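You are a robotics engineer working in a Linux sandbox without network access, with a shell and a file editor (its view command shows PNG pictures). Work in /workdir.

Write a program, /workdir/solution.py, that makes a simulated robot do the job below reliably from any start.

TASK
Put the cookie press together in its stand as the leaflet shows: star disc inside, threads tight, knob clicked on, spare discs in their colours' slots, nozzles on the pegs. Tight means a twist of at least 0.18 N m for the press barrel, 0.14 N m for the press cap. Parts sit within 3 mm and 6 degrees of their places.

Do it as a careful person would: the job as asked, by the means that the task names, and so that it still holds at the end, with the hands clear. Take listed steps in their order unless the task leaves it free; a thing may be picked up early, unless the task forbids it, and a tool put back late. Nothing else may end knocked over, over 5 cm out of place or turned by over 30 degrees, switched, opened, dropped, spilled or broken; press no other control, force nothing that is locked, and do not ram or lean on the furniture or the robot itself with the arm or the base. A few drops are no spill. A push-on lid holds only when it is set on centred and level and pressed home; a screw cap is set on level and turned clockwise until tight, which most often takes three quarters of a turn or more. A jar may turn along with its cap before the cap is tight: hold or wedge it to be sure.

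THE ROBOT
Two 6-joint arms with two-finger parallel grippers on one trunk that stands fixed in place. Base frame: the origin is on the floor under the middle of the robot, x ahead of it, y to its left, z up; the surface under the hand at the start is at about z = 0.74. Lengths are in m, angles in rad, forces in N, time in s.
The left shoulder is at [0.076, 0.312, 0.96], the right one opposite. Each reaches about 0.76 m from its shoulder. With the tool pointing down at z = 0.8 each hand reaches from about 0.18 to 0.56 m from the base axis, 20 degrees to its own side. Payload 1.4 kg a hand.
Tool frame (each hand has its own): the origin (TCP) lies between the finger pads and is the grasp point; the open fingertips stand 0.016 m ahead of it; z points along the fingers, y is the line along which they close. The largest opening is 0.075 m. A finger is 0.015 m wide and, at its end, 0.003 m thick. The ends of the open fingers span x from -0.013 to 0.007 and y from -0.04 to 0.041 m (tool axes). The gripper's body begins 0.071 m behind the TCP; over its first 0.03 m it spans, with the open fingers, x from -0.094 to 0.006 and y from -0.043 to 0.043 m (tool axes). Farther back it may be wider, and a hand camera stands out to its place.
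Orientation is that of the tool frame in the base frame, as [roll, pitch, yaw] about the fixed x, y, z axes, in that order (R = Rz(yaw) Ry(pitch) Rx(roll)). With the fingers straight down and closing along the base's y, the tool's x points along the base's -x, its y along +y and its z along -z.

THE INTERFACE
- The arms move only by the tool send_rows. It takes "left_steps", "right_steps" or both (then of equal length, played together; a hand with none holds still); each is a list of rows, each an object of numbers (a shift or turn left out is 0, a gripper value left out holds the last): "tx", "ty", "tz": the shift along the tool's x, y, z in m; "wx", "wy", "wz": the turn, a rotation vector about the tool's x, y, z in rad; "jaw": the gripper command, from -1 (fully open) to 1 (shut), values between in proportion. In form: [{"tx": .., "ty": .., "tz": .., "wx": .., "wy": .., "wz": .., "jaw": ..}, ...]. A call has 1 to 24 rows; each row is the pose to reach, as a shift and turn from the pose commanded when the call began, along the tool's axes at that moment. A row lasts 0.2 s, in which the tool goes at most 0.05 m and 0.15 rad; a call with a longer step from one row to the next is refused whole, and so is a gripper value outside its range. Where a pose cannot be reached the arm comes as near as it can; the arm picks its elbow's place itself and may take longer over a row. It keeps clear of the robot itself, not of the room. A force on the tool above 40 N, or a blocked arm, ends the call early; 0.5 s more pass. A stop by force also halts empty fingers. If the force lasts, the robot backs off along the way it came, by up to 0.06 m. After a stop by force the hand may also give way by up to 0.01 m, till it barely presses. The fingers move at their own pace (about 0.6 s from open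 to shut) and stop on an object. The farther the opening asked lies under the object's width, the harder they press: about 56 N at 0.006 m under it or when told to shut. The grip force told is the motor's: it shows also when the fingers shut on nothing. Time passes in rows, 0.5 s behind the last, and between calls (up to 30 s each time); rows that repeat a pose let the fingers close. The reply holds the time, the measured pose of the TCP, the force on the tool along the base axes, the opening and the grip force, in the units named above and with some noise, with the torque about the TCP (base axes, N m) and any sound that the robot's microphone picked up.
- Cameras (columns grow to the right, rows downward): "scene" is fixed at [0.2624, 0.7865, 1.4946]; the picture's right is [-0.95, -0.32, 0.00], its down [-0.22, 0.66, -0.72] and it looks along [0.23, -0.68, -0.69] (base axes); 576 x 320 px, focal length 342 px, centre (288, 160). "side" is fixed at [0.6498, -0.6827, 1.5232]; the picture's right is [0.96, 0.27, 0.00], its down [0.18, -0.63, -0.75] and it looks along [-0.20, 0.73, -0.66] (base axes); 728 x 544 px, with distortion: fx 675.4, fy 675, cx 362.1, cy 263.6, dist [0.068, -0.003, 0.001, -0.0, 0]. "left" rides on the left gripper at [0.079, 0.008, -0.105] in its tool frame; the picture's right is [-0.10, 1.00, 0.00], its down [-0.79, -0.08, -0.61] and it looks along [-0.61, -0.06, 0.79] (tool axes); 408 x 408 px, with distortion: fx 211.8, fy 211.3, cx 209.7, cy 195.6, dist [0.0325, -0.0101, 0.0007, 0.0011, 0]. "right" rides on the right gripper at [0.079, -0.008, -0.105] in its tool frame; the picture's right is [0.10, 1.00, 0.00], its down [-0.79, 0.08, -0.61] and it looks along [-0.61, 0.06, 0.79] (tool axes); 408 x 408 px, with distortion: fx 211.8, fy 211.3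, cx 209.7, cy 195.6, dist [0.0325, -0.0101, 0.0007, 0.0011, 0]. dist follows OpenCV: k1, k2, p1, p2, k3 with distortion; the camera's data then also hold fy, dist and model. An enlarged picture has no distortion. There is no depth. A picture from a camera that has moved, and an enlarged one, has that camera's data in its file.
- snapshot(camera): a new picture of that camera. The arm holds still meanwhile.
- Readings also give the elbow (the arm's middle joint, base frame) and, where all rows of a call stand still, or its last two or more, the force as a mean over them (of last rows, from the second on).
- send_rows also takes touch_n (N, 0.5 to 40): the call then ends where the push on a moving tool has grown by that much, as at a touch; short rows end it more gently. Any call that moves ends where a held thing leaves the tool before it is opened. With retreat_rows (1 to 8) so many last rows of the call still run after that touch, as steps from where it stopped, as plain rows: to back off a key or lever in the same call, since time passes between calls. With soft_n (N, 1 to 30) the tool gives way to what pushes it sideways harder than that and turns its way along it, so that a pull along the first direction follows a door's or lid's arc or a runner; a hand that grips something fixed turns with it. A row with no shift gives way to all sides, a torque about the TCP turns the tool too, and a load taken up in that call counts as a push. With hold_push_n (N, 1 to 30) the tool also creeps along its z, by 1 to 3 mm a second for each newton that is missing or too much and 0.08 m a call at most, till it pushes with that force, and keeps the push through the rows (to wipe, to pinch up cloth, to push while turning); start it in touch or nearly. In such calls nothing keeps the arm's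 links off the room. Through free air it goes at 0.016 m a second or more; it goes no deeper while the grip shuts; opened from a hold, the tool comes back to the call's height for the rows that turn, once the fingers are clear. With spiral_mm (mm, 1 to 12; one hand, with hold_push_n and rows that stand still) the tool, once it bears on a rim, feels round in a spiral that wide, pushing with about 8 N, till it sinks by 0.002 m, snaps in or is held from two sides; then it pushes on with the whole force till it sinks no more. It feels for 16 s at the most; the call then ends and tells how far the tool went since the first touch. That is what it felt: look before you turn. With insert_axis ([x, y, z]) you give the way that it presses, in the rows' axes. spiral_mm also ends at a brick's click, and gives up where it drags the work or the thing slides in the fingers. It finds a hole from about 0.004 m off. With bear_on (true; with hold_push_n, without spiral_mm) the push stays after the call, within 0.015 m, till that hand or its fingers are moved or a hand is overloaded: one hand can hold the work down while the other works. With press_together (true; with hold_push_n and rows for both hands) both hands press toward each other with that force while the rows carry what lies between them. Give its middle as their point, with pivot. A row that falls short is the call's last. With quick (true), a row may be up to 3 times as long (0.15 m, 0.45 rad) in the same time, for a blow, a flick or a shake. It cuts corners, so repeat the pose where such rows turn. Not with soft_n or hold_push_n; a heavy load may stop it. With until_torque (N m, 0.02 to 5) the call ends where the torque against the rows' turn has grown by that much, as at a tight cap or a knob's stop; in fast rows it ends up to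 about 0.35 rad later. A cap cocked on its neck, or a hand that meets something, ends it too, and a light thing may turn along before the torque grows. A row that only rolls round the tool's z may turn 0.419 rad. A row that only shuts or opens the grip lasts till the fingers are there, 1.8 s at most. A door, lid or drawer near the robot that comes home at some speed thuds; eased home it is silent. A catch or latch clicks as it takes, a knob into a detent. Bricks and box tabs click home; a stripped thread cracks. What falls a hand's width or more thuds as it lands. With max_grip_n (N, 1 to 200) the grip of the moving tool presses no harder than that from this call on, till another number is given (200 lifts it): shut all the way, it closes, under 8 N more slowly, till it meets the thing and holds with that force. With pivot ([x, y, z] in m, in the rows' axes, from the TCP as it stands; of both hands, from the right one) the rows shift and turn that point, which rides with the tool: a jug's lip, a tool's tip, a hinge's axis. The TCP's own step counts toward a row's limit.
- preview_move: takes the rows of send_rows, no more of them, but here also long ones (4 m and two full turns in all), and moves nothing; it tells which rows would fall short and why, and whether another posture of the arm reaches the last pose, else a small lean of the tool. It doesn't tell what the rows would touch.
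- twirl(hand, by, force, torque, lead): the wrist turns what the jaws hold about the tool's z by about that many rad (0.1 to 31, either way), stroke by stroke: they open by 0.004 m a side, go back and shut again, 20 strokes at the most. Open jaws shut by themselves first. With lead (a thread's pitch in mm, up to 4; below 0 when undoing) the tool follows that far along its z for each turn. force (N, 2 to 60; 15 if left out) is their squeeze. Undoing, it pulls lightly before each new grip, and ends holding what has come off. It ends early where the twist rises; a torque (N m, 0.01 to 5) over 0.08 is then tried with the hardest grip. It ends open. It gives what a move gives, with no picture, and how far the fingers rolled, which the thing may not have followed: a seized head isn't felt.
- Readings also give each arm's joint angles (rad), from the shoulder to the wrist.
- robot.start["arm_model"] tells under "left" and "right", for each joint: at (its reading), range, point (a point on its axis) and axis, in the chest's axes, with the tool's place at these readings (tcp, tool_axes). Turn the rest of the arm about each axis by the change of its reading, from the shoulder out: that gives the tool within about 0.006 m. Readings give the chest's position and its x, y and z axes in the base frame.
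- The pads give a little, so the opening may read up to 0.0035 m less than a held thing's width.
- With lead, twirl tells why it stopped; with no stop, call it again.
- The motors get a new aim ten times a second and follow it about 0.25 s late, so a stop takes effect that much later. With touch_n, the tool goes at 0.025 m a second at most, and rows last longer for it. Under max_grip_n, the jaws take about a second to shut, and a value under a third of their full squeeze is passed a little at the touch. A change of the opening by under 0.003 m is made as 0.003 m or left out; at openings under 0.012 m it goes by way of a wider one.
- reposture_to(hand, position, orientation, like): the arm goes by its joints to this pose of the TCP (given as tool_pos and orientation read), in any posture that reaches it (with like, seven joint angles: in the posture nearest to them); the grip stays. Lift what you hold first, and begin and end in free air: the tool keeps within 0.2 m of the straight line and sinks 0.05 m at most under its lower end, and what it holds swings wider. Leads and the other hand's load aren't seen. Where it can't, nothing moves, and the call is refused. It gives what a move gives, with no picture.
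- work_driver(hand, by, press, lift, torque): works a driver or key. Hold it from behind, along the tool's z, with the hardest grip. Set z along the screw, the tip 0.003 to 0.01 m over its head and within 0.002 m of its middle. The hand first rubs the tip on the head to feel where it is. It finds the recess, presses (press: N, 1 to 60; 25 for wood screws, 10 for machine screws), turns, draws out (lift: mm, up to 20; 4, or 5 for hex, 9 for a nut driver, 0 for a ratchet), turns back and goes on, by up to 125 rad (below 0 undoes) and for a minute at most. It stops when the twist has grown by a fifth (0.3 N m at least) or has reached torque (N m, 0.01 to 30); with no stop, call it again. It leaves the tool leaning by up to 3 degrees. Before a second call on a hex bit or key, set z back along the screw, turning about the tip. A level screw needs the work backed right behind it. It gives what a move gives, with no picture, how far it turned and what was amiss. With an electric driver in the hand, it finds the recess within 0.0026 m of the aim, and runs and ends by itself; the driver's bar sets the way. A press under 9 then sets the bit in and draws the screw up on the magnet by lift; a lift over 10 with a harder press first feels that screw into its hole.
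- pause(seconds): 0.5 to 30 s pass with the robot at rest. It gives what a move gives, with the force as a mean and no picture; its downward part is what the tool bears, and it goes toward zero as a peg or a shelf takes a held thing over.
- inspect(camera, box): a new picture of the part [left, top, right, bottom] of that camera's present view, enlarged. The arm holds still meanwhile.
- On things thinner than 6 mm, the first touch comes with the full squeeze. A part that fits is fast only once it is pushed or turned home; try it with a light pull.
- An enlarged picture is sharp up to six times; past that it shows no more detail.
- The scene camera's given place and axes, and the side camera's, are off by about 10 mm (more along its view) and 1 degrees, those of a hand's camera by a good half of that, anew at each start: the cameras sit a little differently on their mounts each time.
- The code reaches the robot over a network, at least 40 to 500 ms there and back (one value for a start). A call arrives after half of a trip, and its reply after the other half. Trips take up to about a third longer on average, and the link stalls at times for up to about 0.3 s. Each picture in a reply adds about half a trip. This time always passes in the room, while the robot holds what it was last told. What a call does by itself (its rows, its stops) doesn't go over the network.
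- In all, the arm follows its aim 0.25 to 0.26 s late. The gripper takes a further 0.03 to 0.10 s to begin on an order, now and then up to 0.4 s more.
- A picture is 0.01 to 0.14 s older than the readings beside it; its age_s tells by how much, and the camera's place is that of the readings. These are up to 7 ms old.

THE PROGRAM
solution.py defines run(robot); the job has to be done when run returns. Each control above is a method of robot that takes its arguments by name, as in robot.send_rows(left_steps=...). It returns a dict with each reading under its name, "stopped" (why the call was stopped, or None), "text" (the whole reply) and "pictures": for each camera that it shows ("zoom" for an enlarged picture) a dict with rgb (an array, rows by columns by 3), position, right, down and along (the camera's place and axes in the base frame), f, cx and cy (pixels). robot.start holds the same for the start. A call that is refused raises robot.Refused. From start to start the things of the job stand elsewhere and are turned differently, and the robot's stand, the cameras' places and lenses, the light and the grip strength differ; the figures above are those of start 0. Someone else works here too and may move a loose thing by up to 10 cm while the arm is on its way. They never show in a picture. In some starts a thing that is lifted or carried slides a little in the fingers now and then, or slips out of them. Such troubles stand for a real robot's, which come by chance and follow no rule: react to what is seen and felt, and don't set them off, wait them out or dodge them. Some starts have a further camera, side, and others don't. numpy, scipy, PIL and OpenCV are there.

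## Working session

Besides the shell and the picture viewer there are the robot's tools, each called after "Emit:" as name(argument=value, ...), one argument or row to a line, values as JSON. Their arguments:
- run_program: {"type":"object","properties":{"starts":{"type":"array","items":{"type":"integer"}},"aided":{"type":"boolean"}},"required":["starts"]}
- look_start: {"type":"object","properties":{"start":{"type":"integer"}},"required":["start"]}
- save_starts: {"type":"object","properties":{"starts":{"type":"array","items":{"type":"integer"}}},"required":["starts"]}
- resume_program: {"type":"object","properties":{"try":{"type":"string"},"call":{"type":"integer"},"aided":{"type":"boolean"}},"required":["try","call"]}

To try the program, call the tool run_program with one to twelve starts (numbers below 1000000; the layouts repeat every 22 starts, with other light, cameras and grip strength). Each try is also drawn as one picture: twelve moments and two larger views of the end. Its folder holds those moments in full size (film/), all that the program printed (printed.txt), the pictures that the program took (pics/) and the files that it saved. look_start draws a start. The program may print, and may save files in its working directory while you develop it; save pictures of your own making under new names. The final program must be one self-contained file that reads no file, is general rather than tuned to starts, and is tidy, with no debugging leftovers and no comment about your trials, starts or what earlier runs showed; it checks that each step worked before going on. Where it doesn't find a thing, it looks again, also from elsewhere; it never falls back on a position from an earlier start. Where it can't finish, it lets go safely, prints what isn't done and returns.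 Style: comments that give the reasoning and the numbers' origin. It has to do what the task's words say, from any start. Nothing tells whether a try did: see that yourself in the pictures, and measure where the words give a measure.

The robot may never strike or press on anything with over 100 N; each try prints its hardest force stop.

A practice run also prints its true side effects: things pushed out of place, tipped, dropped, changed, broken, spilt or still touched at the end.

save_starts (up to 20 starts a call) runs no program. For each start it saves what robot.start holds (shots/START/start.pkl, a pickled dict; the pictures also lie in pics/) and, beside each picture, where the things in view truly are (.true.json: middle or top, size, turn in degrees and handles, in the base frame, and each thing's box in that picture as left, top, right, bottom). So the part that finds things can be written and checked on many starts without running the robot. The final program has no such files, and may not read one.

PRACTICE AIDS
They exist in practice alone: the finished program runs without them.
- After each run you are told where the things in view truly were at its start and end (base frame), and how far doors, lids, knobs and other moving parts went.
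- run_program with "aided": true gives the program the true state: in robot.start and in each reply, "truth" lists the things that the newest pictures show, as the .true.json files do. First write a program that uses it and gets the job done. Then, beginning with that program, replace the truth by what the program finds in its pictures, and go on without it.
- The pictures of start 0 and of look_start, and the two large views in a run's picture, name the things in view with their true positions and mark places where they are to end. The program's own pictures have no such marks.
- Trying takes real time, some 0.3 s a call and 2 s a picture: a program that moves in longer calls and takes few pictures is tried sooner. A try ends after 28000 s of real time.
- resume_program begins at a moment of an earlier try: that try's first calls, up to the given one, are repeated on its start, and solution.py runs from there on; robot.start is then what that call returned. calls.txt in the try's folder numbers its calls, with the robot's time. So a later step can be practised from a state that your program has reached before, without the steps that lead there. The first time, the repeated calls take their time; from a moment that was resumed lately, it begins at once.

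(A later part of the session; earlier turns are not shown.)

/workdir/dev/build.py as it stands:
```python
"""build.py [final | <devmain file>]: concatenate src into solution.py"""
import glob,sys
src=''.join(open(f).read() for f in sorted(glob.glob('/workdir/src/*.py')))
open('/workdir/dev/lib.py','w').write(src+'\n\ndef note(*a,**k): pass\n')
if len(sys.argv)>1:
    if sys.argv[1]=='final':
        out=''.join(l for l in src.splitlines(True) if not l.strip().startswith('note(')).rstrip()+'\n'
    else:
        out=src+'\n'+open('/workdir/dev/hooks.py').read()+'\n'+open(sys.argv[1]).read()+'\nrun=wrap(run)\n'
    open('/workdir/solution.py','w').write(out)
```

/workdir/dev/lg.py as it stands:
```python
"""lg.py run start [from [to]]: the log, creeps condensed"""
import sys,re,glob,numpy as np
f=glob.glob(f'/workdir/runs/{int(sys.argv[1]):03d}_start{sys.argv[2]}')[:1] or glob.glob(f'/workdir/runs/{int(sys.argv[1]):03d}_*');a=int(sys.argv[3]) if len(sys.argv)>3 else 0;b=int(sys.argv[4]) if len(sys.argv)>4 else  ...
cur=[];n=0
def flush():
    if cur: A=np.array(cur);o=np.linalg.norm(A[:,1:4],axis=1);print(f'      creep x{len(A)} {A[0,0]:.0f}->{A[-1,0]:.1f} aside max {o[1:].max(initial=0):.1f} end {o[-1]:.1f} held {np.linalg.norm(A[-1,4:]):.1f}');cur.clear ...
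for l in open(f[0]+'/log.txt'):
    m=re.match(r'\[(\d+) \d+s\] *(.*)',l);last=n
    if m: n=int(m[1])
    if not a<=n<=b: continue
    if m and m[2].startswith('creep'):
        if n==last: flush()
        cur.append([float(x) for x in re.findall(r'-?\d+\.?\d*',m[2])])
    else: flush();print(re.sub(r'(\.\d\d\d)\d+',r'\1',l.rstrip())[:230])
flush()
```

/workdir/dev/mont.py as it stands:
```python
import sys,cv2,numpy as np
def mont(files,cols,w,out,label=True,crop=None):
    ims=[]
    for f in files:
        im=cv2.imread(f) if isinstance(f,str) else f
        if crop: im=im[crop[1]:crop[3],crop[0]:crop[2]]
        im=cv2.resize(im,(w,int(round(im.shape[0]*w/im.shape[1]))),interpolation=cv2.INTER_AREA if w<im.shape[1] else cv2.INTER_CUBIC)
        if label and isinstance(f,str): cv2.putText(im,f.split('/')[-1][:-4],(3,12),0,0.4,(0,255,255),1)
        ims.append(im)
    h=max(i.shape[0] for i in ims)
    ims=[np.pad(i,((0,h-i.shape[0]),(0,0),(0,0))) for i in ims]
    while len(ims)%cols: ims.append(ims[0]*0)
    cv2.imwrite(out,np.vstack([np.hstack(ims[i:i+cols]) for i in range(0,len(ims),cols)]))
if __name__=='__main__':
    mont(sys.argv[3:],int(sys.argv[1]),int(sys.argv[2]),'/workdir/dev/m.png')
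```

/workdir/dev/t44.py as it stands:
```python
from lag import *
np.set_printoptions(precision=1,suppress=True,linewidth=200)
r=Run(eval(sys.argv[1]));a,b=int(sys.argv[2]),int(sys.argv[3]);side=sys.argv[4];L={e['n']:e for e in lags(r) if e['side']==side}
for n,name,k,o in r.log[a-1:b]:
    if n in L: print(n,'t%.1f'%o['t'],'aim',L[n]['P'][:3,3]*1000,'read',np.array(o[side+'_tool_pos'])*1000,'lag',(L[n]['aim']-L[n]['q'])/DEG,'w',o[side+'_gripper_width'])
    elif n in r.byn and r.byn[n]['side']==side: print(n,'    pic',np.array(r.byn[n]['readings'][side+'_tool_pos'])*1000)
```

```bash
cd /workdir/dev && OPENBLAS_NUM_THREADS=1 python3 t44.py "(43,110)" 1204 1232 left; OPENBLAS_NUM_THREADS=1 python3 t44.py "(43,110)" 1204 1232 right; cd ..; python3 dev/lg.py 043 114 925 992 | cut -c1-200 | grep -E "push|plan" | head -70; cat dev/lag.py; sed -n 1,60p dev/util.py
```

```text
1232     pic [420.8 223.8 991.7]
1205 t1536.8 aim [463.7 110.6 955.3] read [465.7 110.6 956.3] lag [ 0.2 -1.   2.2 -1.6  0.3  0. ] w 0.0078
1206 t1537.8 aim [463.6 111.5 952.9] read [465.7 110.8 954.8] lag [ 0.3 -0.9  2.1 -1.6  0.4  0.1] w 0.0078
1207 t1539.2 aim [466.3 111.9 955.5] read [468.  111.5 959.6] lag [ 0.2 -0.2  1.2 -0.8  0.2 -0. ] w 0.0078
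1208 t1540.6 aim [461.7 107.4 947.1] read [464.6 110.  957.3] lag [ 0.1 -0.2  2.2 -0.8  0.2 -0. ] w 0.0078
1209 t1541.6 aim [461.7 107.4 944.8] read [465.4 109.1 957.2] lag [ 0.2 -0.3  2.9 -1.3  0.3 -0. ] w 0.0078
1210 t1543.0 aim [456.8 102.5 931.8] read [465.5 110.1 956.4] lag [0.1 0.7 2.8 0.5 0.2 0. ] w 0.0078
1211 t1544.4 aim [451.6  97.4 918.4] read [468.3 111.2 954.9] lag [ 0.3  1.   3.8  2.1  0.3 -0. ] w 0.0078
1212 t1545.8 aim [446.   92.  904.8] read [467.6 112.4 954.4] lag [ 0.2  1.8  4.4  3.3  0.1 -0. ] w 0.0078
1213 t1547.2 aim [440.3  86.4 892.6] read [468.2 113.2 953. ] lag [ 0.2  2.5  5.   4.8  0.1 -0. ] w 0.0078
1214 t1548.6 aim [434.3  80.5 879.9] read [471.  114.1 951.3] lag [ 0.3  3.2  5.3  6.9  0.2 -0. ] w 0.0078
1215 t1550.0 aim [428.   74.2 867.4] read [471.4 115.9 946.8] lag [ 0.2  4.   5.2  9.  -0.  -0. ] w 0.0078
1216 t1551.2 aim [427.5  73.7 862.9] read [473.3 117.  945.9] lag [0.3 3.8 6.  8.9 0.1 0.1] w 0.0078
1217 t1552.6 aim [421.   67.3 851.6] read [474.1 119.2 944.6] lag [ 0.2  4.8  5.8 11.3  0.1  0.1] w 0.0078
1218 t1554.0 aim [414.2  60.6 840.4] read [475.1 120.3 943.7] lag [ 0.2  5.6  6.2 13.1  0.1  0.1] w 0.0078
1219 t1555.4 aim [407.4  53.7 830.1] read [473.8 119.9 941.2] lag [ 0.1  6.6  6.2 14.4  0.1  0.1] w 0.0078
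1220 t1556.4 aim [406.9  53.3 827.6] read [474.8 120.3 941.6] lag [ 0.2  6.6  6.7 14.2  0.1  0.1] w 0.0078
1221 t1557.8 aim [400.1  46.5 819.1] read [474.1 120.  939.7] lag [ 0.2  7.1  7.3 15.2  0.1  0.1] w 0.0078
1222 t1558.8 aim [399.7  46.1 816.9] read [475.2 121.2 939. ] lag [ 0.2  7.4  6.9 16.   0.1  0.1] w 0.0078
1223 t1560.2 aim [392.4  38.9 807.5] read [477.2 123.7 936.4] lag [ 0.1  7.8  7.5 18.   0.   0.1] w 0.0078
1224 t1561.3 aim [391.7  38.2 804.1] read [478.3 125.8 935. ] lag [ 0.1  7.9  7.5 18.6  0.   0.1] w 0.0078
1225 t1562.9 aim [391.3  37.8 802.3] read [444.3  91.2 873.8] lag [0.1 4.9 5.1 9.4 0.1 0.1] w 0.0078
1226 t1565.1 aim [382.2  29.1 742.8] read [448.1  95.1 859.7] lag [0.2 8.9 7.6 6.2 0.2 0.1] w 0.0078
1227 t1566.5 aim [383.8  30.8 732.4] read [448.9  96.2 854.9] lag [0.2 9.7 7.2 5.4 0.2 0.1] w 0.0078
1228 t1571.0 aim [466.3 113.2 864.8] read [461.4 106.2 868.3] lag [ 0.2  0.4  1.  -3.7  0.3  0.1] w 0.0078
1229 t1572.0 aim [461.3 106.1 868.4] read [461.  105.5 869.1] lag [ 0.   0.1 -0.  -0.2 -0.   0. ] w 0.0078
1230 t1573.2 aim [461.3 106.1 868.4] read [460.5 105.5 868.7] lag [-0.   0.1 -0.  -0.3 -0.   0. ] w 0.019
1231 t1575.6 aim [444.9  88.2 903.4] read [445.5  89.6 896.4] lag [-0.1 -1.1  0.4  0.2 -0.1  0. ] w 0.019
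1233     pic [445.5  89.6 896.4]
[949 1126s]   push 0 83.886 [ 1. -0.1 83.9] [ 0.5 -0.6 -0.1] [-6.4 -5.9 -2.5]
[950 1127s]   push 2 84.097 [ 0.3 -0.3 83.3] [ 0.3 -0.3 0. ] [-6.2 -4.9 0. ]
[951 1128s]   push 4 84.390 [ 0.2 -1.4 82.8] [ 0.1 -0.3 -0.1] [-4.9 -3.7 0.5]
[952 1130s]   push 6 84.799 [-0.5 -1.2 82.4] [-0. -0.3 0. ] [-2.2 -2.6 4.1]
[953 1131s]   push 8 85.198 [-1.2 -1.6 82. ] [-0.1 -0.2 0. ] [ 3.1 3.2 10.5]
[954 1133s]   push 10 82.268 [-1. -4.1 78.3] [-0.6 0.1 -0.1] [-2.7 -2.6 8.5]
[955 1134s]   push 10 81.828 [-1.8 -2.7 77.8] [-0.3 -0. -0. ] [ 3.4 1.8 12. ]
[956 1136s]   push 12 81.541 [-1. -4.7 76.7] [-0.5 0. -0.1] [ 1.2 0.6 13. ]
[957 1137s]   push 14 76.388 [-3. -5. 70.8] [-1.1 0.4 -0. ] [ 2.2 1.3 14.1]
[958 1138s]   push 14 65.156 [-2.4 -6.2 59.6] [-1. 0.6 -0.1] [-0.7 0. 11.9]
[959 1140s]   push 13 54.521 [-3.5 -5. 49.3] [-0.9 0.6 -0. ] [-1.8 -3.2 11.9]
[960 1141s]   push 12 47.723 [-1.5 -4.8 42.9] [-0.6 0.4 -0.1] [ 0.5 1.2 12.8]
[961 1142s]   push 11 44.412 [-2.3 -3.2 40. ] [-0.5 0.3 0. ] [-4.3 -4.9 12. ]
[962 1143s]   push 11 43.301 [-2.2 -3.1 38.9] [-0.5 0.2 0. ] [-0.6 -0.4 13.2]
[963 1144s]   push 11 41.875 [-2.4 -3.2 37.5] [-0.5 0.3 0. ] [-3.2 -3.2 13.3]
[964 1145s]   push 11 40.430 [-1.9 -3.2 36. ] [-0.5 0.2 0. ] [ 2.1 1.1 14.5]
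[965 1146s]   push 11 39.014 [-1.4 -4. 34.6] [-0.5 0.3 -0.1] [-1.5 -1.3 12.9]
[966 1147s]   push 11 37.616 [-1.8 -3.6 33.2] [-0.5 0.3 -0. ] [ 1.1 0.1 13.5]
[967 1148s]   push 11 37.040 [-1.6 -3.5 32.6] [-0.5 0.2 -0. ] [ 0.5 0.4 14. ]
[968 1149s]   push 13 29.954 [-3.6 -4.6 24.8] [-0.8 0.6 0. ] [ 0.2 -0.7 13.7]
[969 1150s]   push 12 23.262 [-1.5 -5.5 18.5] [-0.7 0.5 -0.2] [-1.2 -1.1 13.1]
[970 1152s]   push 11 20.563 [-1.4 -4.1 16.2] [-0.5 0.3 -0.1] [-2.9 -3.1 13.1]
[971 1152s]   push 11 20.183 [-1.4 -3.9 15.8] [-0.4 0.3 -0.2] [-2.1 -2.4 14. ]
[972 1154s]   push 13 10.950 [-2.4 -6.1 5.8] [-0.9 0.6 -0.1] [ 0.4 -1.1 12.8]
[973 1155s]   push 12 4.672 [-2.3 -4.6 -0.1] [-0.6 0.5 -0.1] [-2.1 -2.7 13.2]
[974 1156s]   push 11 2.998 [-2.2 -3.3 -1.4] [-0.5 0.3 -0.1] [-2.3 -2.6 13.9]
[975 1157s]   push 11 3.011 [-1.8 -3.6 -1.4] [-0.5 0.3 -0.1] [-2.7 -1.7 14.8]
[976 1158s]   push 13 3.135 [-2.8 -4.2 -2.1] [-0.6 0.3 0. ] [-0.7 -0.2 17.4]
[977 1159s]   push 15 3.039 [-3.2 -5.9 -3. ] [-0.8 0.4 -0.1] [-2.6 -2.1 18.2]
[978 1161s]   push 17 3.274 [-3.6 -6.3 -3.5] [-1. 0.6 -0.1] [-2.3 -2.6 19.5]
[979 1162s]   push 19 1.448 [-5.5 -8.5 -6.2] [-1.5 0.9 -0. ] [-2.2 -2.1 21.3]
[980 1163s]   push 19 1.353 [-5. -8.9 -6.2] [-1.5 0.8 -0.1] [-2.4 -2. 23.5]
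[981 1164s]   push 21 -1.454 [-6. -9.8 -9.9] [-1.6 0.9 0. ] [-1.8 -1.2 25. ]
[982 1165s]   push 21 -3.777 [ -6. -10.5 -12.2] [-1.6 0.9 -0. ] [-1.2 -1. 25.5]
[983 1167s]   push 21 -4.005 [ -6.9 -8.9 -12.4] [-1.7 0.8 0.2] [-3.2 -5.2 25.3]
[992 1178s] plan cap 0.537 L58/22 (0.46,0.11,t0)
from util import *
def lags(r):
    aim={};out=[]
    for n,name,k,o in r.log:
        if name=='reposture_to':
            P=shift(*k['position']);P[:3,:3]=Rotation.from_euler('xyz',k['orientation']).as_matrix();aim[k['hand']]=P;sides=[k['hand']]
        elif name=='send_rows':
            sides=[s for s in('left','right') if s+'_steps' in k]
            for s in sides:
                row=k[s+'_steps'][-1]
                if s not in aim: aim[s]=r.arms[s].model.chain(r.arms[s].aim)[-1]
                aim[s]=aim[s]@nudge(np.eye(4),[row.get(x,0) for x in('tx','ty','tz','wx','wy','wz')])
        else: continue
        for s in sides:
            r.readings.update(o);a=r.arms[s];out.append(dict(n=n,name=name,side=s,aim=a.model.unchain(aim[s]),q=a.q,P=aim[s].copy(),rows=len(k.get(s+'_steps',[])),o=o,k=k))
    return out
if __name__=='__main__':
    r=Run(eval(sys.argv[1]));a,b=int(sys.argv[2]),int(sys.argv[3]);prev={}
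    np.set_printoptions(precision=2,suppress=True,linewidth=220)
    for e in lags(r):
        p=prev.get(e['side'],e);prev[e['side']]=e
        if a<=e['n']<=b: print(e['n'],e['side'][0],e['rows'],'daim',(e['aim']-p['aim'])/DEG,'dq',(e['q']-p['q'])/DEG,'lag',(e['aim']-e['q'])/DEG,'F',np.array(e['o'][e['side']+'_wrist_force']))
import sys,os,glob,json,pickle,time
sys.path.insert(0,'/workdir/dev')
os.system('python3 /workdir/dev/build.py')
import lib
from lib import *
from mont import mont
from summ import truth
np.set_printoptions(precision=3,suppress=True,linewidth=200)
def picture(f):
    c={k:(np.array(v) if isinstance(v,list) else v) for k,v in json.load(open(f[:-4]+'.json')).items()}
    im=cv2.imread(f)[...,::-1]
    if 'dist' in c:
        K=np.array([[c['f'],0,c['cx']-.5],[0,c.get('fy',c['f']),c['cy']-.5],[0,0,1]]);K2=K.copy();K2[1,1]=c['f']
        m=cv2.initUndistortRectifyMap(K,c['dist'].astype(float),None,K2,im.shape[1::-1],cv2.CV_32FC1);im=cv2.remap(im,*m,cv2.INTER_CUBIC,borderMode=cv2.BORDER_REPLICATE)
    c['rgb']=im;return c
def draw(v,things,k=2,others=(),gamma=.8,crop=None):
    im=cv2.resize((255*(v.rgb[...,::-1]/255.)**gamma).astype(np.uint8),None,fx=k,fy=k,interpolation=cv2.INTER_CUBIC)
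    for t in things:
        for u in Trace(v,t,[o for o in others if o is not t]).pixels: cv2.circle(im,tuple(np.round(((u+.5)*k-.5)*16).astype(int)),int(8*k),(255,0,255),-1,cv2.LINE_AA,4)
    if crop is not None:
        u=(v.project(things[0].middle)*k).astype(int);r=int(crop*v.scale(things[0].middle)*k);im=cv2.getRectSubPix(im,(2*r,2*r),(float(u[0]),float(u[1])))
    return im
def rundir(n): return glob.glob(f'/workdir/runs/{int(n[0]):03d}_start{n[1]}' if isinstance(n,tuple) else f'/workdir/runs/{int(n):03d}_*')[0]
class Fake:
    class Refused(Exception): pass
    def __init__(s,start): s.start=start
class Run:
    def __init__(s,n):
        s.dir=rundir(n);s.__dict__.update(pickle.load(open(s.dir+'/log.pkl','rb')));s.no=int(s.dir.split('start')[-1].split('_')[0])
        s.start=(s.extra or {}).get('start',s.start);s.readings=dict(s.start);s.arms={h:Arm(Fake(s.start),h,s.readings) for h in('left','right')};s.byn={v['n']:v for v in s.views}
    def view(s,r,own=True):
        if not isinstance(r,dict): r=s.byn[r]
        a=s.arms[r['side']];s.readings.update(r['readings'])
        if own: a.model.set_errors(r['errors']);a.model.mount=r['mount'];a.model.base=r.get('base',a.model.base)
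        v=View(dict(rgb=cv2.imdecode(r['rgb'],1),f=r['f'],cx=r['c'][0],cy=r['c'][1]),a.model.camera(a.q),[*a.body()[:2],a.palm_front()]);v.rec=r;v.arm=a;return v
def offline(folder,n):
    """the job as it stood at a checkpoint"""
    src=open('/workdir/dev/hooks.py').read();ns=vars(lib);ns['pickle']=pickle;exec(src[src.index("exec(open"):],ns)
    return ns['restore'](Fake(None),folder,n)
```

```bash
cd /workdir && python3 dev/ev.py 043; python3 dev/lg.py 043 116 | tail -42 | cut -c1-160; cat src/50_survey.py
```

```text
== 043_start110 1681 calls real 3165 in calls 2712 cpu 235 MB 592
   blue disc: p1.8 R47/-67 L2/180 !does not sit right[314] @353 c0.84(538,144,781;-1.2) p0.1 L2/180
   barrel: p0.4 L48/52 !SLIP[847] @886 c0.77(682,358,765;0.0) p0.3 L48/-45
   plunger: p0.3 R9/38 !does not sit right[1235] @1285 c0.79(455,106,822;9.9)
== 043_start111 2135 calls real 6284 in calls 3189 cpu 2912 MB 1035
   ring: p0.3 L58/30 !is not to be[1383] @1512 c0.38(565,-23,787;1.8) !is not to be[1512] @1639 c0.32(299,48,773;1.3) !is not to be[1639] @1766 c0.45(548,-259,770;7.8) !is not to be[1766] @1893 c0.34(587,-253,766;-7.2) !is not to be[1893] @2000 c0.56(584,-245,770;-7.7) p5.2 R58/-98 L58/30 !is not where it[2003]
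   plunger: p0.4 R9/52 !SLIP[918] @957 c0.68(667,-204,758;-2.6) p1.6 R9/128 L9/45 !does not sit right[1113] @1162 c0.65(599,58,821;9.9) p0.3 L9/45 !barrel is not where[1190] @1231 c0.65(599,58,821;9.9) p0.2  !barrel is not where[1239]
== 043_start112 1358 calls real 2350 in calls 1981 cpu 156 MB 554
   cap: p0.1 L58/0 !is not where it[960] @998 c0.73(511,288,757;10.0) p0.1 L58/0
== 043_start113 1329 calls real 3021 in calls 2496 cpu 296 MB 542
== 043_start114 1359 calls real 2529 in calls 2152 cpu 149 MB 539
== 043_start115 1390 calls real 2633 in calls 2213 cpu 185 MB 563
   ring: p0.2 L58/22 !is not where it[538] @576 c0.77(573,227,759;10.0) p0.2 L58/22
== 043_start116 1453 calls real 2824 in calls 2391 cpu 197 MB 567
   green disc: p1.6 R47/-75 L2/180 !does not sit right[337] @376 c0.77(590,251,780;-0.2) p0.3 L2/180
== 043_start117 1315 calls real 2465 in calls 2095 cpu 147 MB 542
[1375 1704s] spot knob 2 0.656 63 [ 0.1 -0.1 0.3 0.9 1.7 -0. ]
[1375 1704s] askew [ -0.9 0.4 -13.5 -1.7 -3.4 0. ] [2.2 0.8 0. ] knob [0.571, 0.173, 0.892] y61 t0
      creep x8 5->-0.7 aside max 1.1 end 0.8 held 0.0
      creep x5 9->-0.0 aside max 1.5 end 0.5 held 0.0
[1388 1719s]   push 0 1.040 [-0.3 -0.7 1. ] [-0.2 -0.2 -0. ] [-0.9 -0.3 2. ]
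[1389 1720s]   push 0 0.949 [-0.3 -1. 0.9] [-0.2 -0.2 -0.1] [0. 0.4 3.6]
[1390 1721s]   push 2 0.869 [-0.3 -0.9 0.1] [-0.2 -0.2 -0.1] [-1.3 0.8 5.6]
[1391 1722s]   push 4 0.754 [-0.2 -0.8 -0.8] [-0.2 -0.2 -0.1] [-1. 0.2 6.5]
[1392 1724s]   push 6 0.878 [-0.4 -0.2 -1.5] [-0.2 -0. -0.1] [-3.1 0.3 7.5]
[1393 1725s]   push 8 0.934 [-0.7 0.2 -2.3] [-0.2 -0.1 -0.1] [-4.5 0.5 11.3]
[1394 1726s]    << send_rows heard: snap
[1394 1726s]   push 10 1.087 [-1.5 0.3 -2.9] [-0.1 -0.1 -0.1] [ 0.9 0.7 14.5]
[1399 1734s] spot stand 1 0.734 67 [0.7 1.2 0.8 0. 0.1 0. ]
[1400 1734s] spot stand 1 0.748 127 [-1.8 2.3 -0.1 -0.1 0.1 0.2]
[1402 1734s] spot knob 2 0.590 85 [ 0.8 -0.5 -0.4 0.8 2.2 -0. ]
[1402 1734s] INSERTED knob [ 1.5 -0.9 -1.4 0.7 2.2 -0. ] knob [0.571, 0.171, 0.877] y61 t0 | stand [0.57, 0.171, 0.756] y104 t0
[1404 1738s] spot stand 1 0.758 178 [-1.2 1.2 1.8 -0. 0.1 0.1]
[1405 1738s] spot stand 1 0.765 148 [-1.7 2.1 0.3 -0.1 0.2 0.3]
[1407 1738s] spot red disc 2 0.821 92 [-0.6 0.2 -0.1 -0.4 1.5 0.7]
[1407 1738s] SPARE red disc [-0.7 -0.9 0.2 -0.2 1. 1.1]
[1408 1738s] spot stand 1 0.734 162 [-1.2 1.2 2. -0.1 0. 0.1]
[1409 1738s] spot stand 1 0.748 137 [-1.4 2.3 0.1 -0.1 0.2 0.3]
[1411 1738s] spot blue disc 2 0.733 99 [ 0.2 -0.1 0.2 -0. 0. 0.1]
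[1411 1738s] SPARE blue disc [-0. -0.5 0.1 -0. 0.1 -0.3]
[1412 1738s] spot stand 1 0.726 124 [-1.1 1. 1.8 -0.1 0.1 0.1]
[1413 1738s] spot stand 1 0.772 114 [-1.3 2.2 0.1 -0.2 0.2 0.3]
[1415 1738s] spot green disc 2 0.756 94 [-0.6 -0.1 0.3 -0.2 1.1 0.6]
[1415 1738s] SPARE green disc [-1.2 0.2 -0.2 -0.3 1.2 0.6]
[1453 1771s] found stand 0.819 [578.2 160.5 755. ] [-0. 0. 10.]
[1453 1771s] found leaflet 0.913 [793.1 99.9 872.8] [ 0. 0. 10.]
[1453 1771s] found first board 0.848 [ 499.8 -132.5 744.7] [ 0.1 0. 10. ]
[1453 1771s] found second board 0.788 [542.2 443.3 744.5] [ 0. -0. 10.]
[1453 1771s] found ring 0.651 [578.8 160.5 767.1] [ -0.3 0.3 -10. ]
[1453 1771s] found cap 0.715 [578.5 160.7 843.9] [ 0.2 0.1 10. ]
[1453 1771s] found red disc 0.776 [526.7 237.7 779.9] [ 9.8 2.2 -0. ]
[1453 1771s] found green disc 0.791 [589.8 254.2 779.7] [ 9.7 2.6 -0.2]
[1453 1771s] found blue disc 0.758 [558.3 246.2 780.6] [9.7 2.3 0.1]
[1453 1771s] found knob 0.729 [578.5 159.4 875.4] [ 0.9 0. 10. ]
[1453 1771s] found first nozzle 0.700 [616.1 108.3 778.2] [ 0.4 -0.1 10. ]
[1453 1771s] found second nozzle 0.759 [625.5 63.4 778.1] [ 0.2 -0. 10. ]
[1453 1771s] found third nozzle 0.754 [571.3 72.4 778.2] [ 0.2 -0. 10. ]
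[1453 1771s] real 2824 in calls 2391 cpu 197 MB 567
# --------------------------------------------------------------------------
# Finding things: shapes are slid over the table in panoramas from both hands.
# --------------------------------------------------------------------------

REACH = ((0.18, 0.78), (-0.68, 0.68))  # the part of the table that is searched
# Where the lookouts see little: at the robot's foot, behind the tall things and at the sides.
NOOKS = [(0.24, 0), (0.6, 0.25), (0.6, -0.25), (0.28, 0.45), (0.28, -0.45)]
COARSE, FINE = 9 * MM, 4 * MM  # pitch of the search for the furniture and for the parts
# Log of red over green, of blue over green, and of the brightness over the table's.
HUES = {"red": (0.9, -0.29, -1.3), "green": (-0.45, -0.75, -0.7), "blue": (-0.26, 0.14, -0.8),
        "yellow": (0.18, -0.9, 0.1), "wood": (0.17, -0.33, -0.2), "grey": (0.01, -0.1, 0), "black": (0, -0.06, -0.9)}
SURE, LIKELY = 0.66, 0.48  # credit of a find; a shape on the wrong thing gets about 0.3


def grid(xs, ys):
    return np.array([(x, y, 0.0) for x in xs for y in ys])


def hues_at(view, points):
    red, green, blue = view.sample(view.project(points)[None])[0].T
    offsets = np.c_[red - green, blue - green, green - np.median(view.tones[::9, ::9, 1])][:, None] - [*HUES.values()]
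    return np.array([*HUES])[np.linalg.norm(offsets * (1, 1, 0.35), axis=2).argmin(1)]  # shade counts little


def scan(views, name, shape, tilts, sides, others=()):
    """The likeliest places of a shape, the best first. Parts may also lie on the boards and the stand."""
    kind = KINDS.get(name)
    pitch = FINE if kind else COARSE
    # From one heading to the next, the shape's ends move by about two pitches.
    rests = [rz(turn - np.pi / sides) @ (resting(shape, tilt) if kind else np.eye(4)) for tilt in tilts
             for turn in np.arange(0, 2 * np.pi / (1 if tilt % 180 else sides), 2.4 * pitch / shape.radius)]
    slides = grid(*[pitch * np.arange(-7, 8)] * 2)
    slabs = [Thing(o.name, Shape(o.shape.solids[:1]), o.pose) for o in others if kind and o.name in ("stand", *BOARDS)]
    found = []
    for cell in grid(*(np.arange(low + 7 * pitch, high + 7 * pitch, 15 * pitch) for low, high in REACH)):
        places = cell + slides + TABLE * UP
        for slab in slabs:
            places[slab.distance(places + 3 * MM * UP, 0.01) < 0, 2] = slab.top
        free = np.all([other.distance(places + 5 * MM * UP, 0.01) > 0 for other in others], axis=0)
        shown = [free & view.shows(places + 0.015 * UP, others) for view in views]
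        if kind and not any(np.isin(hues_at(view, places + 0.015 * UP)[seen], kind.colours).sum() > 3
                            for view, seen in zip(views, shown)):
            continue
        for rest in rests:
            hits, looks = np.zeros(len(places)), 0.5  # a place that one view alone shows counts less
            for view, seen in zip(views, shown):
                trace = Trace(view, Thing(name, shape, shift(*places[seen].mean(0)) @ rest)) if seen.any() else None
                if trace and trace.count > 10:
                    some = slice(None, None, trace.count // 45 + 1)
                    pixels = view.project(trace.points[some] + (places[seen] - places[seen].mean(0))[:, None])
                    hits[seen] += view.nearness(pixels, trace.sectors[some], 1.2 * pitch * trace.scale).mean(1)
                    looks = looks + seen
            best = np.argmax(hits / looks)
            found.append(((hits / looks)[best], Thing(name, shape, shift(*places[best]) @ rest)))
    return [thing for _, thing in sorted(found, key=lambda entry: -entry[0])]


def distinct(things, count):
    """The first few things that are not just the same guess again."""
    kept = []
    for thing in things:
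        if all(np.abs(thing.corners - other.corners).max() > 15 * MM for other in kept):
            kept.append(thing)
        if len(kept) == count:
            break
    return kept


def arrow_sense(view, barrel, others):
    """How much better the barrel's print fits with its arrow along z than against it, -1 to 1."""
    barrel = match([view], barrel, spread(1.5, 1.5, 1, 1), others).thing
    angle, z = np.meshgrid(np.arange(-120, 121, 2), np.arange(10, 75.1, 0.5))
    normals = rz(angle.ravel() * DEG + np.arctan2(*carry(inverse(barrel.pose), view.eye)[1::-1]))[:, :3, 0]
    points = carry(barrel.pose, (24 * normals + z.reshape(-1, 1) * UP) * MM)
    shown = (dot(rotate(barrel.pose, normals), unit(view.eye - points)) > 0.25) & view.shows(points, others)
    unrolled = view.sample(view.project(points).reshape(*z.shape, 2))[..., 1]
    ink = cv2.morphologyEx(unrolled, cv2.MORPH_BLACKHAT, np.ones((25, 1))).clip(0, 0.4) * shown.reshape(z.shape)
    # The print: nine lines of a scale, long and short in turn, under a triangle.
    line = (z - 22.7) / 4.2
    scale = (np.abs(line - line.round().clip(0, 8)) < 0.13) & (np.abs(angle) < 29 - 14 * (line.round() % 2))
    triangle = (z > 61) & (np.abs(angle) < 1.8 * (70.5 - z))
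    stamp = cv2.GaussianBlur(np.float32(0.7 * scale + triangle), (0, 0), 1)[4:-4, 44:-44]
    along, against = (cv2.matchTemplate(ink, way, cv2.TM_CCOEFF_NORMED).max() for way in (stamp, stamp[::-1].copy()))
    note("arrow", along, against)
    return along - against if max(along, against) > 0.55 else 0.0


class Survey:
    LEVEL = spread(7, 0.3, 0.1, 3)  # freedom of a thing that can only slide on the table

    def __init__(self, bench):
        self.bench, self.views, self.nooks = bench, [], itertools.cycle(NOOKS)

    def credit(self, thing, others):
        """How well the panoramas bear a thing out; each may be off by a millimetre."""
        if any(other.shape is thing.shape and np.linalg.norm(other.middle - thing.middle) < 0.012 for other in others):
            return 0.0
        matches = [match([view], thing, spread(1, 1, 1, 1), others) for view in self.views]
        credit = sum(found.score * found.count for found in matches) / (sum(found.count for found in matches) + 5)
        credit *= min(sum(Trace(view, thing, others).share for view in self.views) / 1.1, 1)  # a glimpse proves little
        if thing.name not in KINDS:
            return credit
        colours, skin = KINDS[thing.name].colours, carry(thing.pose, thing.shape.skin)
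        hues = np.concatenate([hues_at(view, 0.85 * skin + 0.15 * thing.middle)[view.shows(skin, [thing, *others])]
                               for view in self.views])
        # A wrong colour rules a part out, and a colour that no other part has speaks for it.
        return min(2 * np.isin(hues, colours).sum() / (len(hues) + 1), 1) * (credit + 0.15 * (len(colours) == 1))

    def best_of(self, guesses, freedom, best=(0.0, None), lead=0.0):
        """The credit of the guess that fits best and that guess fitted, if it leads the best so far."""
        for guess in guesses:
            others = self.bench.around(guess.name)
            thing = match(self.views, guess, freedom, others).thing
            sunk = guess.bottom - thing.bottom  # into what it should lie on
            credit = self.credit(thing, others) - 0.03 * max(sunk / MM - 4, 0)
            if credit > best[0] + lead:
                best, lead = (credit, thing), 0.0
        return best

    def find(self, name, shape, hints, rests, sides, freedom):
        """Try where a thing was or should be, then search for it. Returns the best guess and its credit."""
        last = [self.bench.things.pop(name).pose] if name in self.bench.things else []
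        best = expected = self.best_of([Thing(name, shape, pose) for pose in (*last, *hints)], freedom)
        for tilts in rests:
            if best[0] < SURE:
                guesses = distinct(scan(self.views, name, shape, tilts, sides, self.bench.around()), 8)
                best = self.best_of(guesses, freedom, best)
        if name in KINDS and best[1]:
            # Some parts look much alike either way up.
            ways = [best[1], upended(best[1])][:1 + (name in ("ring", "cap", "knob"))]
            best = self.best_of(ways[1:], freedom, best)
            if expected[0] < SURE:
                best = self.best_of([guess for way in ways for guess in tipped(way)], freedom, best, 0.02)
        if best[0] > LIKELY:
            self.bench.things[name] = best[1]
        note("found", name, best[0], best[1] and (best[1].middle * 1000), best[1] and best[1].axis * 10)
        return best

    def register(self, view):
        """Mend a panorama's pose by the stand, if that shows in it."""
        stand = self.bench.things["stand"]
        freedom = about(view.eye - stand.middle) * spread(0.7, 0.7, 0.2, 0.2)
        found = match([view], stand, freedom, self.bench.around("stand"))
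        if found.score > LIKELY:
            view.pose = stand.pose @ inverse(found.thing.pose) @ view.pose
        return view

    def look_round(self):
        """Take new panoramas, and find in them what the hands have to keep clear of."""
        bench, self.views = self.bench, []
        bench.park_both()
        bench.explored = False
        self.views = [bench.panorama(arm, q) for arm in bench.arms for q in (INNER_LOOKOUT, OUTER_LOOKOUT)]
        if self.find("stand", STAND, [], [(0,)], 1, self.LEVEL)[0] < LIKELY:
            raise Setback("the stand is not to be seen")
        self.views = [self.register(view) for view in self.views]
        self.find("leaflet", LEAFLET, [], [(0,)], 4, self.LEVEL)  # it faces the robot, to be read
        for name in BOARDS:
            self.find(name, PLAIN_BOARD, [], [(0,)], 4, self.LEVEL)
        # The slotted board is the one, and lies the way, in which its holders show.
        holders = [Thing(name, HOLDERS, bench.things[name].pose @ rz(turn * DEG))
                   for name in BOARDS if name in bench.things for turn in (0, 90, 180, 270)]
        for thing in sorted(holders, key=lambda thing: self.credit(thing, []))[-1:]:
            bench.things[thing.name] = Thing(thing.name, SLOTTED_BOARD, thing.pose)

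    def look_closer(self, thing):
        """Add a panorama of a thing, from near by and from a new side."""
        earlier = unit(np.array([view.eye for view in self.views]) - thing.middle)
        arm = self.bench.face(thing, lambda sights: -2 * (sights @ earlier.T).max(1))
        self.views.append(self.register(self.bench.panorama(arm)))
        self.bench.park(arm)

    def find_part(self, name, seat):
        kind = KINDS[name]
        hints = [seat, *(board.pose @ rack for board in self.bench.around() for rack in RACKS
                         if board.shape is SLOTTED_BOARD and kind.shape is DISC)]
        for enough in (0.58, 0.52, LIKELY, 0):
            credit, guess = self.find(name, kind.shape, hints, kind.rests, kind.sides, spread(3, 2, 5, 6))
            if credit >= enough:
                break
            self.look_closer(guess if credit > 0.4 else Thing(name, kind.shape, shift(*next(self.nooks), TABLE + 0.02)))
            hints += [guess.pose] if guess else []

    def find_towel(self):
        """The towel has no fixed shape; it is what lies between the blue stripes."""
        self.bench.things.pop("towel", None)
        points = grid(*(np.arange(low - 0.05, high + 0.05, 6 * MM) for low, high in REACH)) + (TABLE + 0.02) * UP
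        stripes = []
        for view in self.views:
            blue = points[view.frames(points) & (hues_at(view, points) == "blue")]
            stripes.append(blue[view.shows(view.drop(view.project(blue), TABLE + 1 * MM), self.bench.around())])
        stripes = np.vstack(stripes)[:, :2]
        apart = np.linalg.norm(stripes[:, None] - stripes, axis=2)
        stripes = stripes[((apart < 0.012).sum(1) > 5) & ((apart < 0.15).sum(1) > len(stripes) / 4)]  # no strays
        if len(stripes) > 50:
            self.bench.things["towel"] = Thing("towel", Shape([prism(stripes / MM, 0, 50)]), shift(z=TABLE))
```

```bash
cd /workdir && diff -rq src src_043; cat dev/ed.py; cat src/00_head.py | sed -n 1,119p
```

```text
def sub(p,*pairs):
    p='/workdir/src/'+p if not p.startswith('/') else p
    import glob;p=glob.glob(p+'*')[0];s=open(p).read()
    for a,b in zip(pairs[::2],pairs[1::2]):
        if isinstance(a,tuple):
            i=s.index(a[0]);j=s.index(a[1],i+1) if a[1] else len(s);s=s[:i]+b+s[j:]
        else:
            assert s.count(a)==1,(p,s.count(a),a);s=s.replace(a,b)
    open(p,'w').write(s)
"""Put the cookie press together in its stand, in the order of the leaflet."""
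import itertools
from collections import Counter
from contextlib import suppress
from dataclasses import dataclass
from functools import cached_property

import cv2
import numpy as np
from scipy.optimize import least_squares
from scipy.sparse.csgraph import dijkstra
from scipy.spatial import ConvexHull
from scipy.spatial.transform import Rotation

MM = 1e-3
DEG = np.pi / 180
TABLE = 0.74  # height of the table top, from the robot's description
UP = np.array([0.0, 0.0, 1.0])


class Setback(Exception):
    """A step did not work out; it may be worth another go."""


# --------------------------------------------------------------------------
# Poses. All are 4x4 matrices, and all helpers also take stacks of them.
# --------------------------------------------------------------------------

def unit(v):
    return v / np.maximum(np.linalg.norm(v, axis=-1, keepdims=True), 1e-12)


def dot(a, b):
    return np.einsum("...i,...i", a, b)


def shift(x=0.0, y=0.0, z=0.0):
    pose = np.tile(np.eye(4), np.broadcast(x, y, z).shape + (1, 1))
    pose[..., 0, 3], pose[..., 1, 3], pose[..., 2, 3] = x, y, z
    return pose


def plane_turn(i, j, angle):
    pose = np.tile(np.eye(4), np.shape(angle) + (1, 1))
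    pose[..., i, i] = pose[..., j, j] = np.cos(angle)
    pose[..., j, i] = np.sin(angle)
    pose[..., i, j] = -np.sin(angle)
    return pose


def rx(angle):
    return plane_turn(1, 2, angle)


def ry(angle):
    return plane_turn(2, 0, angle)


def rz(angle):
    return plane_turn(0, 1, angle)


def inverse(pose):
    return np.linalg.inv(pose)


def rotate(pose, vectors):
    return vectors @ np.swapaxes(pose[..., :3, :3], -1, -2)


def carry(pose, points):
    """Points given in a pose's frame, in the frame that the pose is in."""
    points = np.asarray(points, float)
    origin = pose[..., :3, 3] if points.ndim == 1 else pose[..., None, :3, 3]
    return rotate(pose, points) + origin


def nudge(pose, step):
    """The pose shifted by step[:3] and turned about its origin by step[3:]."""
    step = np.asarray(step, float)
    turn = Rotation.from_rotvec(step[..., 3:]).as_matrix()
    moved = np.broadcast_to(pose, np.broadcast_shapes(pose.shape, turn.shape[:-2] + (4, 4))).copy()
    moved[..., :3, :3] = turn @ pose[..., :3, :3]
    moved[..., :3, 3] += step[..., :3]
    return moved


def step_between(start, end):
    """The step that nudges one pose onto another."""
    turn = Rotation.from_matrix(end[..., :3, :3] @ np.swapaxes(start[..., :3, :3], -1, -2))
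    return np.concatenate([end[..., :3, 3] - start[..., :3, 3], turn.as_rotvec()], axis=-1)


def about(pivot):
    """Matrix from a step that turns about a pivot to the same step about the origin."""
    matrix = np.eye(6)
    matrix[:3, 3:] = np.cross(np.eye(3), pivot)
    return matrix


def swing(a, b):
    """Rotation vector of the shortest turn from direction a to direction b."""
    axis = np.cross(a, b)
    return unit(axis) * np.arctan2(np.linalg.norm(axis, axis=-1), dot(a, b))[..., None]


def angle_between(a, b):
    return np.arccos(np.clip(dot(unit(a), unit(b)), -1, 1))


def heading(pose):
    return np.arctan2(pose[..., 1, 0], pose[..., 0, 0])


def spread(across, height, tilt, spin):
    """Standard deviations of a pose, from millimetres and degrees."""
    return np.array([across * MM, across * MM, height * MM, tilt * DEG, tilt * DEG, spin * DEG])
```

```bash
cd /workdir && python3 dev/lg.py 043 110 225 315 | cut -c1-170 | grep -vE "  creep|spot stand" | tail -45;  python3 dev/lg.py 043 116 260 338 | cut -c1-170 | grep -vE "  creep|spot stand" | tail -32
```

```text
[225 354s] spot blue disc 2 0.862 98 [ 1.2 0.4 -2.1 -0.1 -0.3 0. ]
[225 354s] askew [ -3.4 -0.5 -31.9 0.8 0.4 -0.4] [0. 0. 0.] flower [0.549, 0.146, 0.813] y-155 t89
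[232 360s] spot blue disc 2 0.857 97 [ 0.2 0.1 0. 0.1 -0.1 0.1]
[232 360s] askew [ -0.1 -0.3 -17.3 0.5 0.2 -0.3] [0. 0. 0.] flower [0.546, 0.145, 0.799] y-155 t90
[238 368s]   push 0 -0.814 [-1.3 -0. -0.8] [-0.2 0.2 0.2] [-6.1 3.2 0.6]
[239 369s]   push 0 -0.886 [-1.2 0.1 -0.9] [-0.2 0.2 0.2] [-1.6 1.9 3.4]
[240 370s]   push 2 -0.545 [-1.4 0.2 -1.3] [-0.1 0.2 0.1] [-2.4 0.7 4.3]
[245 374s] spot blue disc 2 0.880 85 [ 0.6 1.7 -0.6 0.2 0.1 0.1]
[245 374s] rolled [ 0.6 1.7 -0.6]
[250 379s] spot blue disc 2 0.858 68 [-0.5 0.4 -0.3 0.5 0.2 0.4]
[256 384s] spot blue disc 2 0.876 87 [-3.5 -1.9 -0.6 0.2 0.1 -0.2]
[256 384s] rolled [-3.5 -1.9 -0.6]
[261 388s] spot blue disc 2 0.865 75 [ 0.2 -0.1 1.1 0.8 0.4 0.9]
[271 398s] spot blue disc 2 0.830 79 [-3. -0.8 -1.6 1.3 0.6 -0.3]
[271 398s] rolled [-3. -0.8 -1.6]
[276 402s] spot blue disc 2 0.846 75 [ 0. -1.5 -0.9 0.6 0.2 0.7]
[284 409s] spot blue disc 2 0.848 88 [-2.4 0.5 -1.4 0.3 0.1 0.6]
[284 409s] rolled [-2.4 0.5 -1.4]
[289 414s] spot blue disc 2 0.850 86 [ 0.7 -1.4 -2.2 1.1 0.5 -0.8]
[296 420s] spot blue disc 2 0.825 94 [-2.5 -0.1 -1.6 0.5 0.2 0.3]
[296 420s] rolled [-2.5 -0.1 -1.6]
[301 424s] spot blue disc 2 0.841 102 [ 1.2 -0.8 -0.9 2.9 1.4 -1.7]
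[309 432s] spot blue disc 2 0.780 98 [ 0.4 -1. -1.7 6.1 2.8 0.1]
[309 432s] rolled [ 0.4 -1. -1.8]
[314 435s] spot blue disc 2 0.898 104 [-0.4 -1.1 1.3 0.2 0.1 -0.2]
[314 435s] INSERTED blue disc [ 0. -2.2 -0.5 6.3 2.9 -0. ] flower [0.546, 0.143, 0.781] y-156 t97 | stand [0.466, 0.108, 0.756] y25 t0
[314 435s] SETBACK blue disc the blue disc does not sit right [<FrameSummary file solution.py, line 2385 in run>, <FrameSummary file solution.py, line 2340 in fit>]
[262 380s] spot green disc 1 0.928 66 [-0.2 -0.2 0. 0. -0. 0.1]
[264 386s] spot green disc 1 0.869 49 [-3.2 -5.5 0.9 0. -0.6 -0.5]
[270 391s] spot green disc 1 0.867 48 [-0.4 -1.1 0.5 0. -0.1 0.1]
[279 402s] gripped 0.001 0.002 23.7
[284 410s] spot green disc 1 0.92 44 [-0.2 0.5 -1.1 1. -0.4 0.5]
[284 410s] plan green disc 0.147 (0.59,0.25,t90)
[290 420s] spot green disc 2 0.800 107 [ 0.5 -0.4 -3.4 0.7 0.4 -0.2]
[290 420s] askew [ 1.3 2.2 -30.9 0.1 -0.3 0.3] [0. 0. 0.] bar disc [0.579, 0.262, 0.813] y-75 t90
[298 427s] spot green disc 2 0.823 107 [-0.2 0. 0.5 -0.1 0. 0.1]
[298 427s] askew [ -0.4 -1.2 -17.8 0. -0.1 0.2] [0. 0. 0.] bar disc [0.581, 0.265, 0.799] y-76 t90
[303 430s] spot green disc 2 0.813 107 [-0.2 0.3 0.1 0.1 0.4 -0.1]
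[303 430s] askew [ -0.1 -1.4 -16.1 0.1 -0.3 0.2] [0. 0. 0.] bar disc [0.58, 0.265, 0.797] y-76 t90
[308 433s] spot green disc 2 0.862 106 [ 0.1 -0.2 0.2 -0.1 -0.3 0.1]
[308 433s] askew [ -0.2 -1.1 -16.1 0. -0.2 0. ] [0. 0. 0.] bar disc [0.58, 0.265, 0.797] y-76 t90
[314 440s]   push 0 0.217 [-0.7 0.1 0.2] [-0. -0. 0.2] [2.6 0.9 2.7]
[315 441s]   push 0 0.340 [-0.3 0.4 0.3] [-0.1 -0.1 0.2] [3.5 1.8 2. ]
[316 442s]   push 2 0.509 [-0.6 0.4 -0.3] [-0.3 0.2 0.2] [-4.1 -1.2 4.4]
[321 446s] spot green disc 2 0.852 101 [ 0.1 -2.1 -0.8 -0. 0.1 -0.1]
[321 446s] rolled [ 0.1 -2.1 -0.8]
[326 450s] spot green disc 2 0.786 75 [ 0.3 -0.8 0.7 -0.1 0.5 -0.5]
[332 455s] spot green disc 2 0.839 96 [ 1. -0.7 -1.6 -0. 0.2 -0.3]
[332 455s] rolled [ 1. -0.7 -1.6]
[337 458s] spot green disc 2 0.903 101 [ 0. -2.1 1.1 0.1 -0.3 0.1]
[337 458s] INSERTED green disc [ 1. -2.7 -0.5 0. -0.1 -0.2] bar disc [0.581, 0.261, 0.781] y-76 t90 | stand [0.57, 0.171, 0.756] y104 t0
[337 458s] SETBACK green disc the green disc does not sit right [<FrameSummary file solution.py, line 2385 in run>, <FrameSummary file solution.py, line 2340 in fit>]
```

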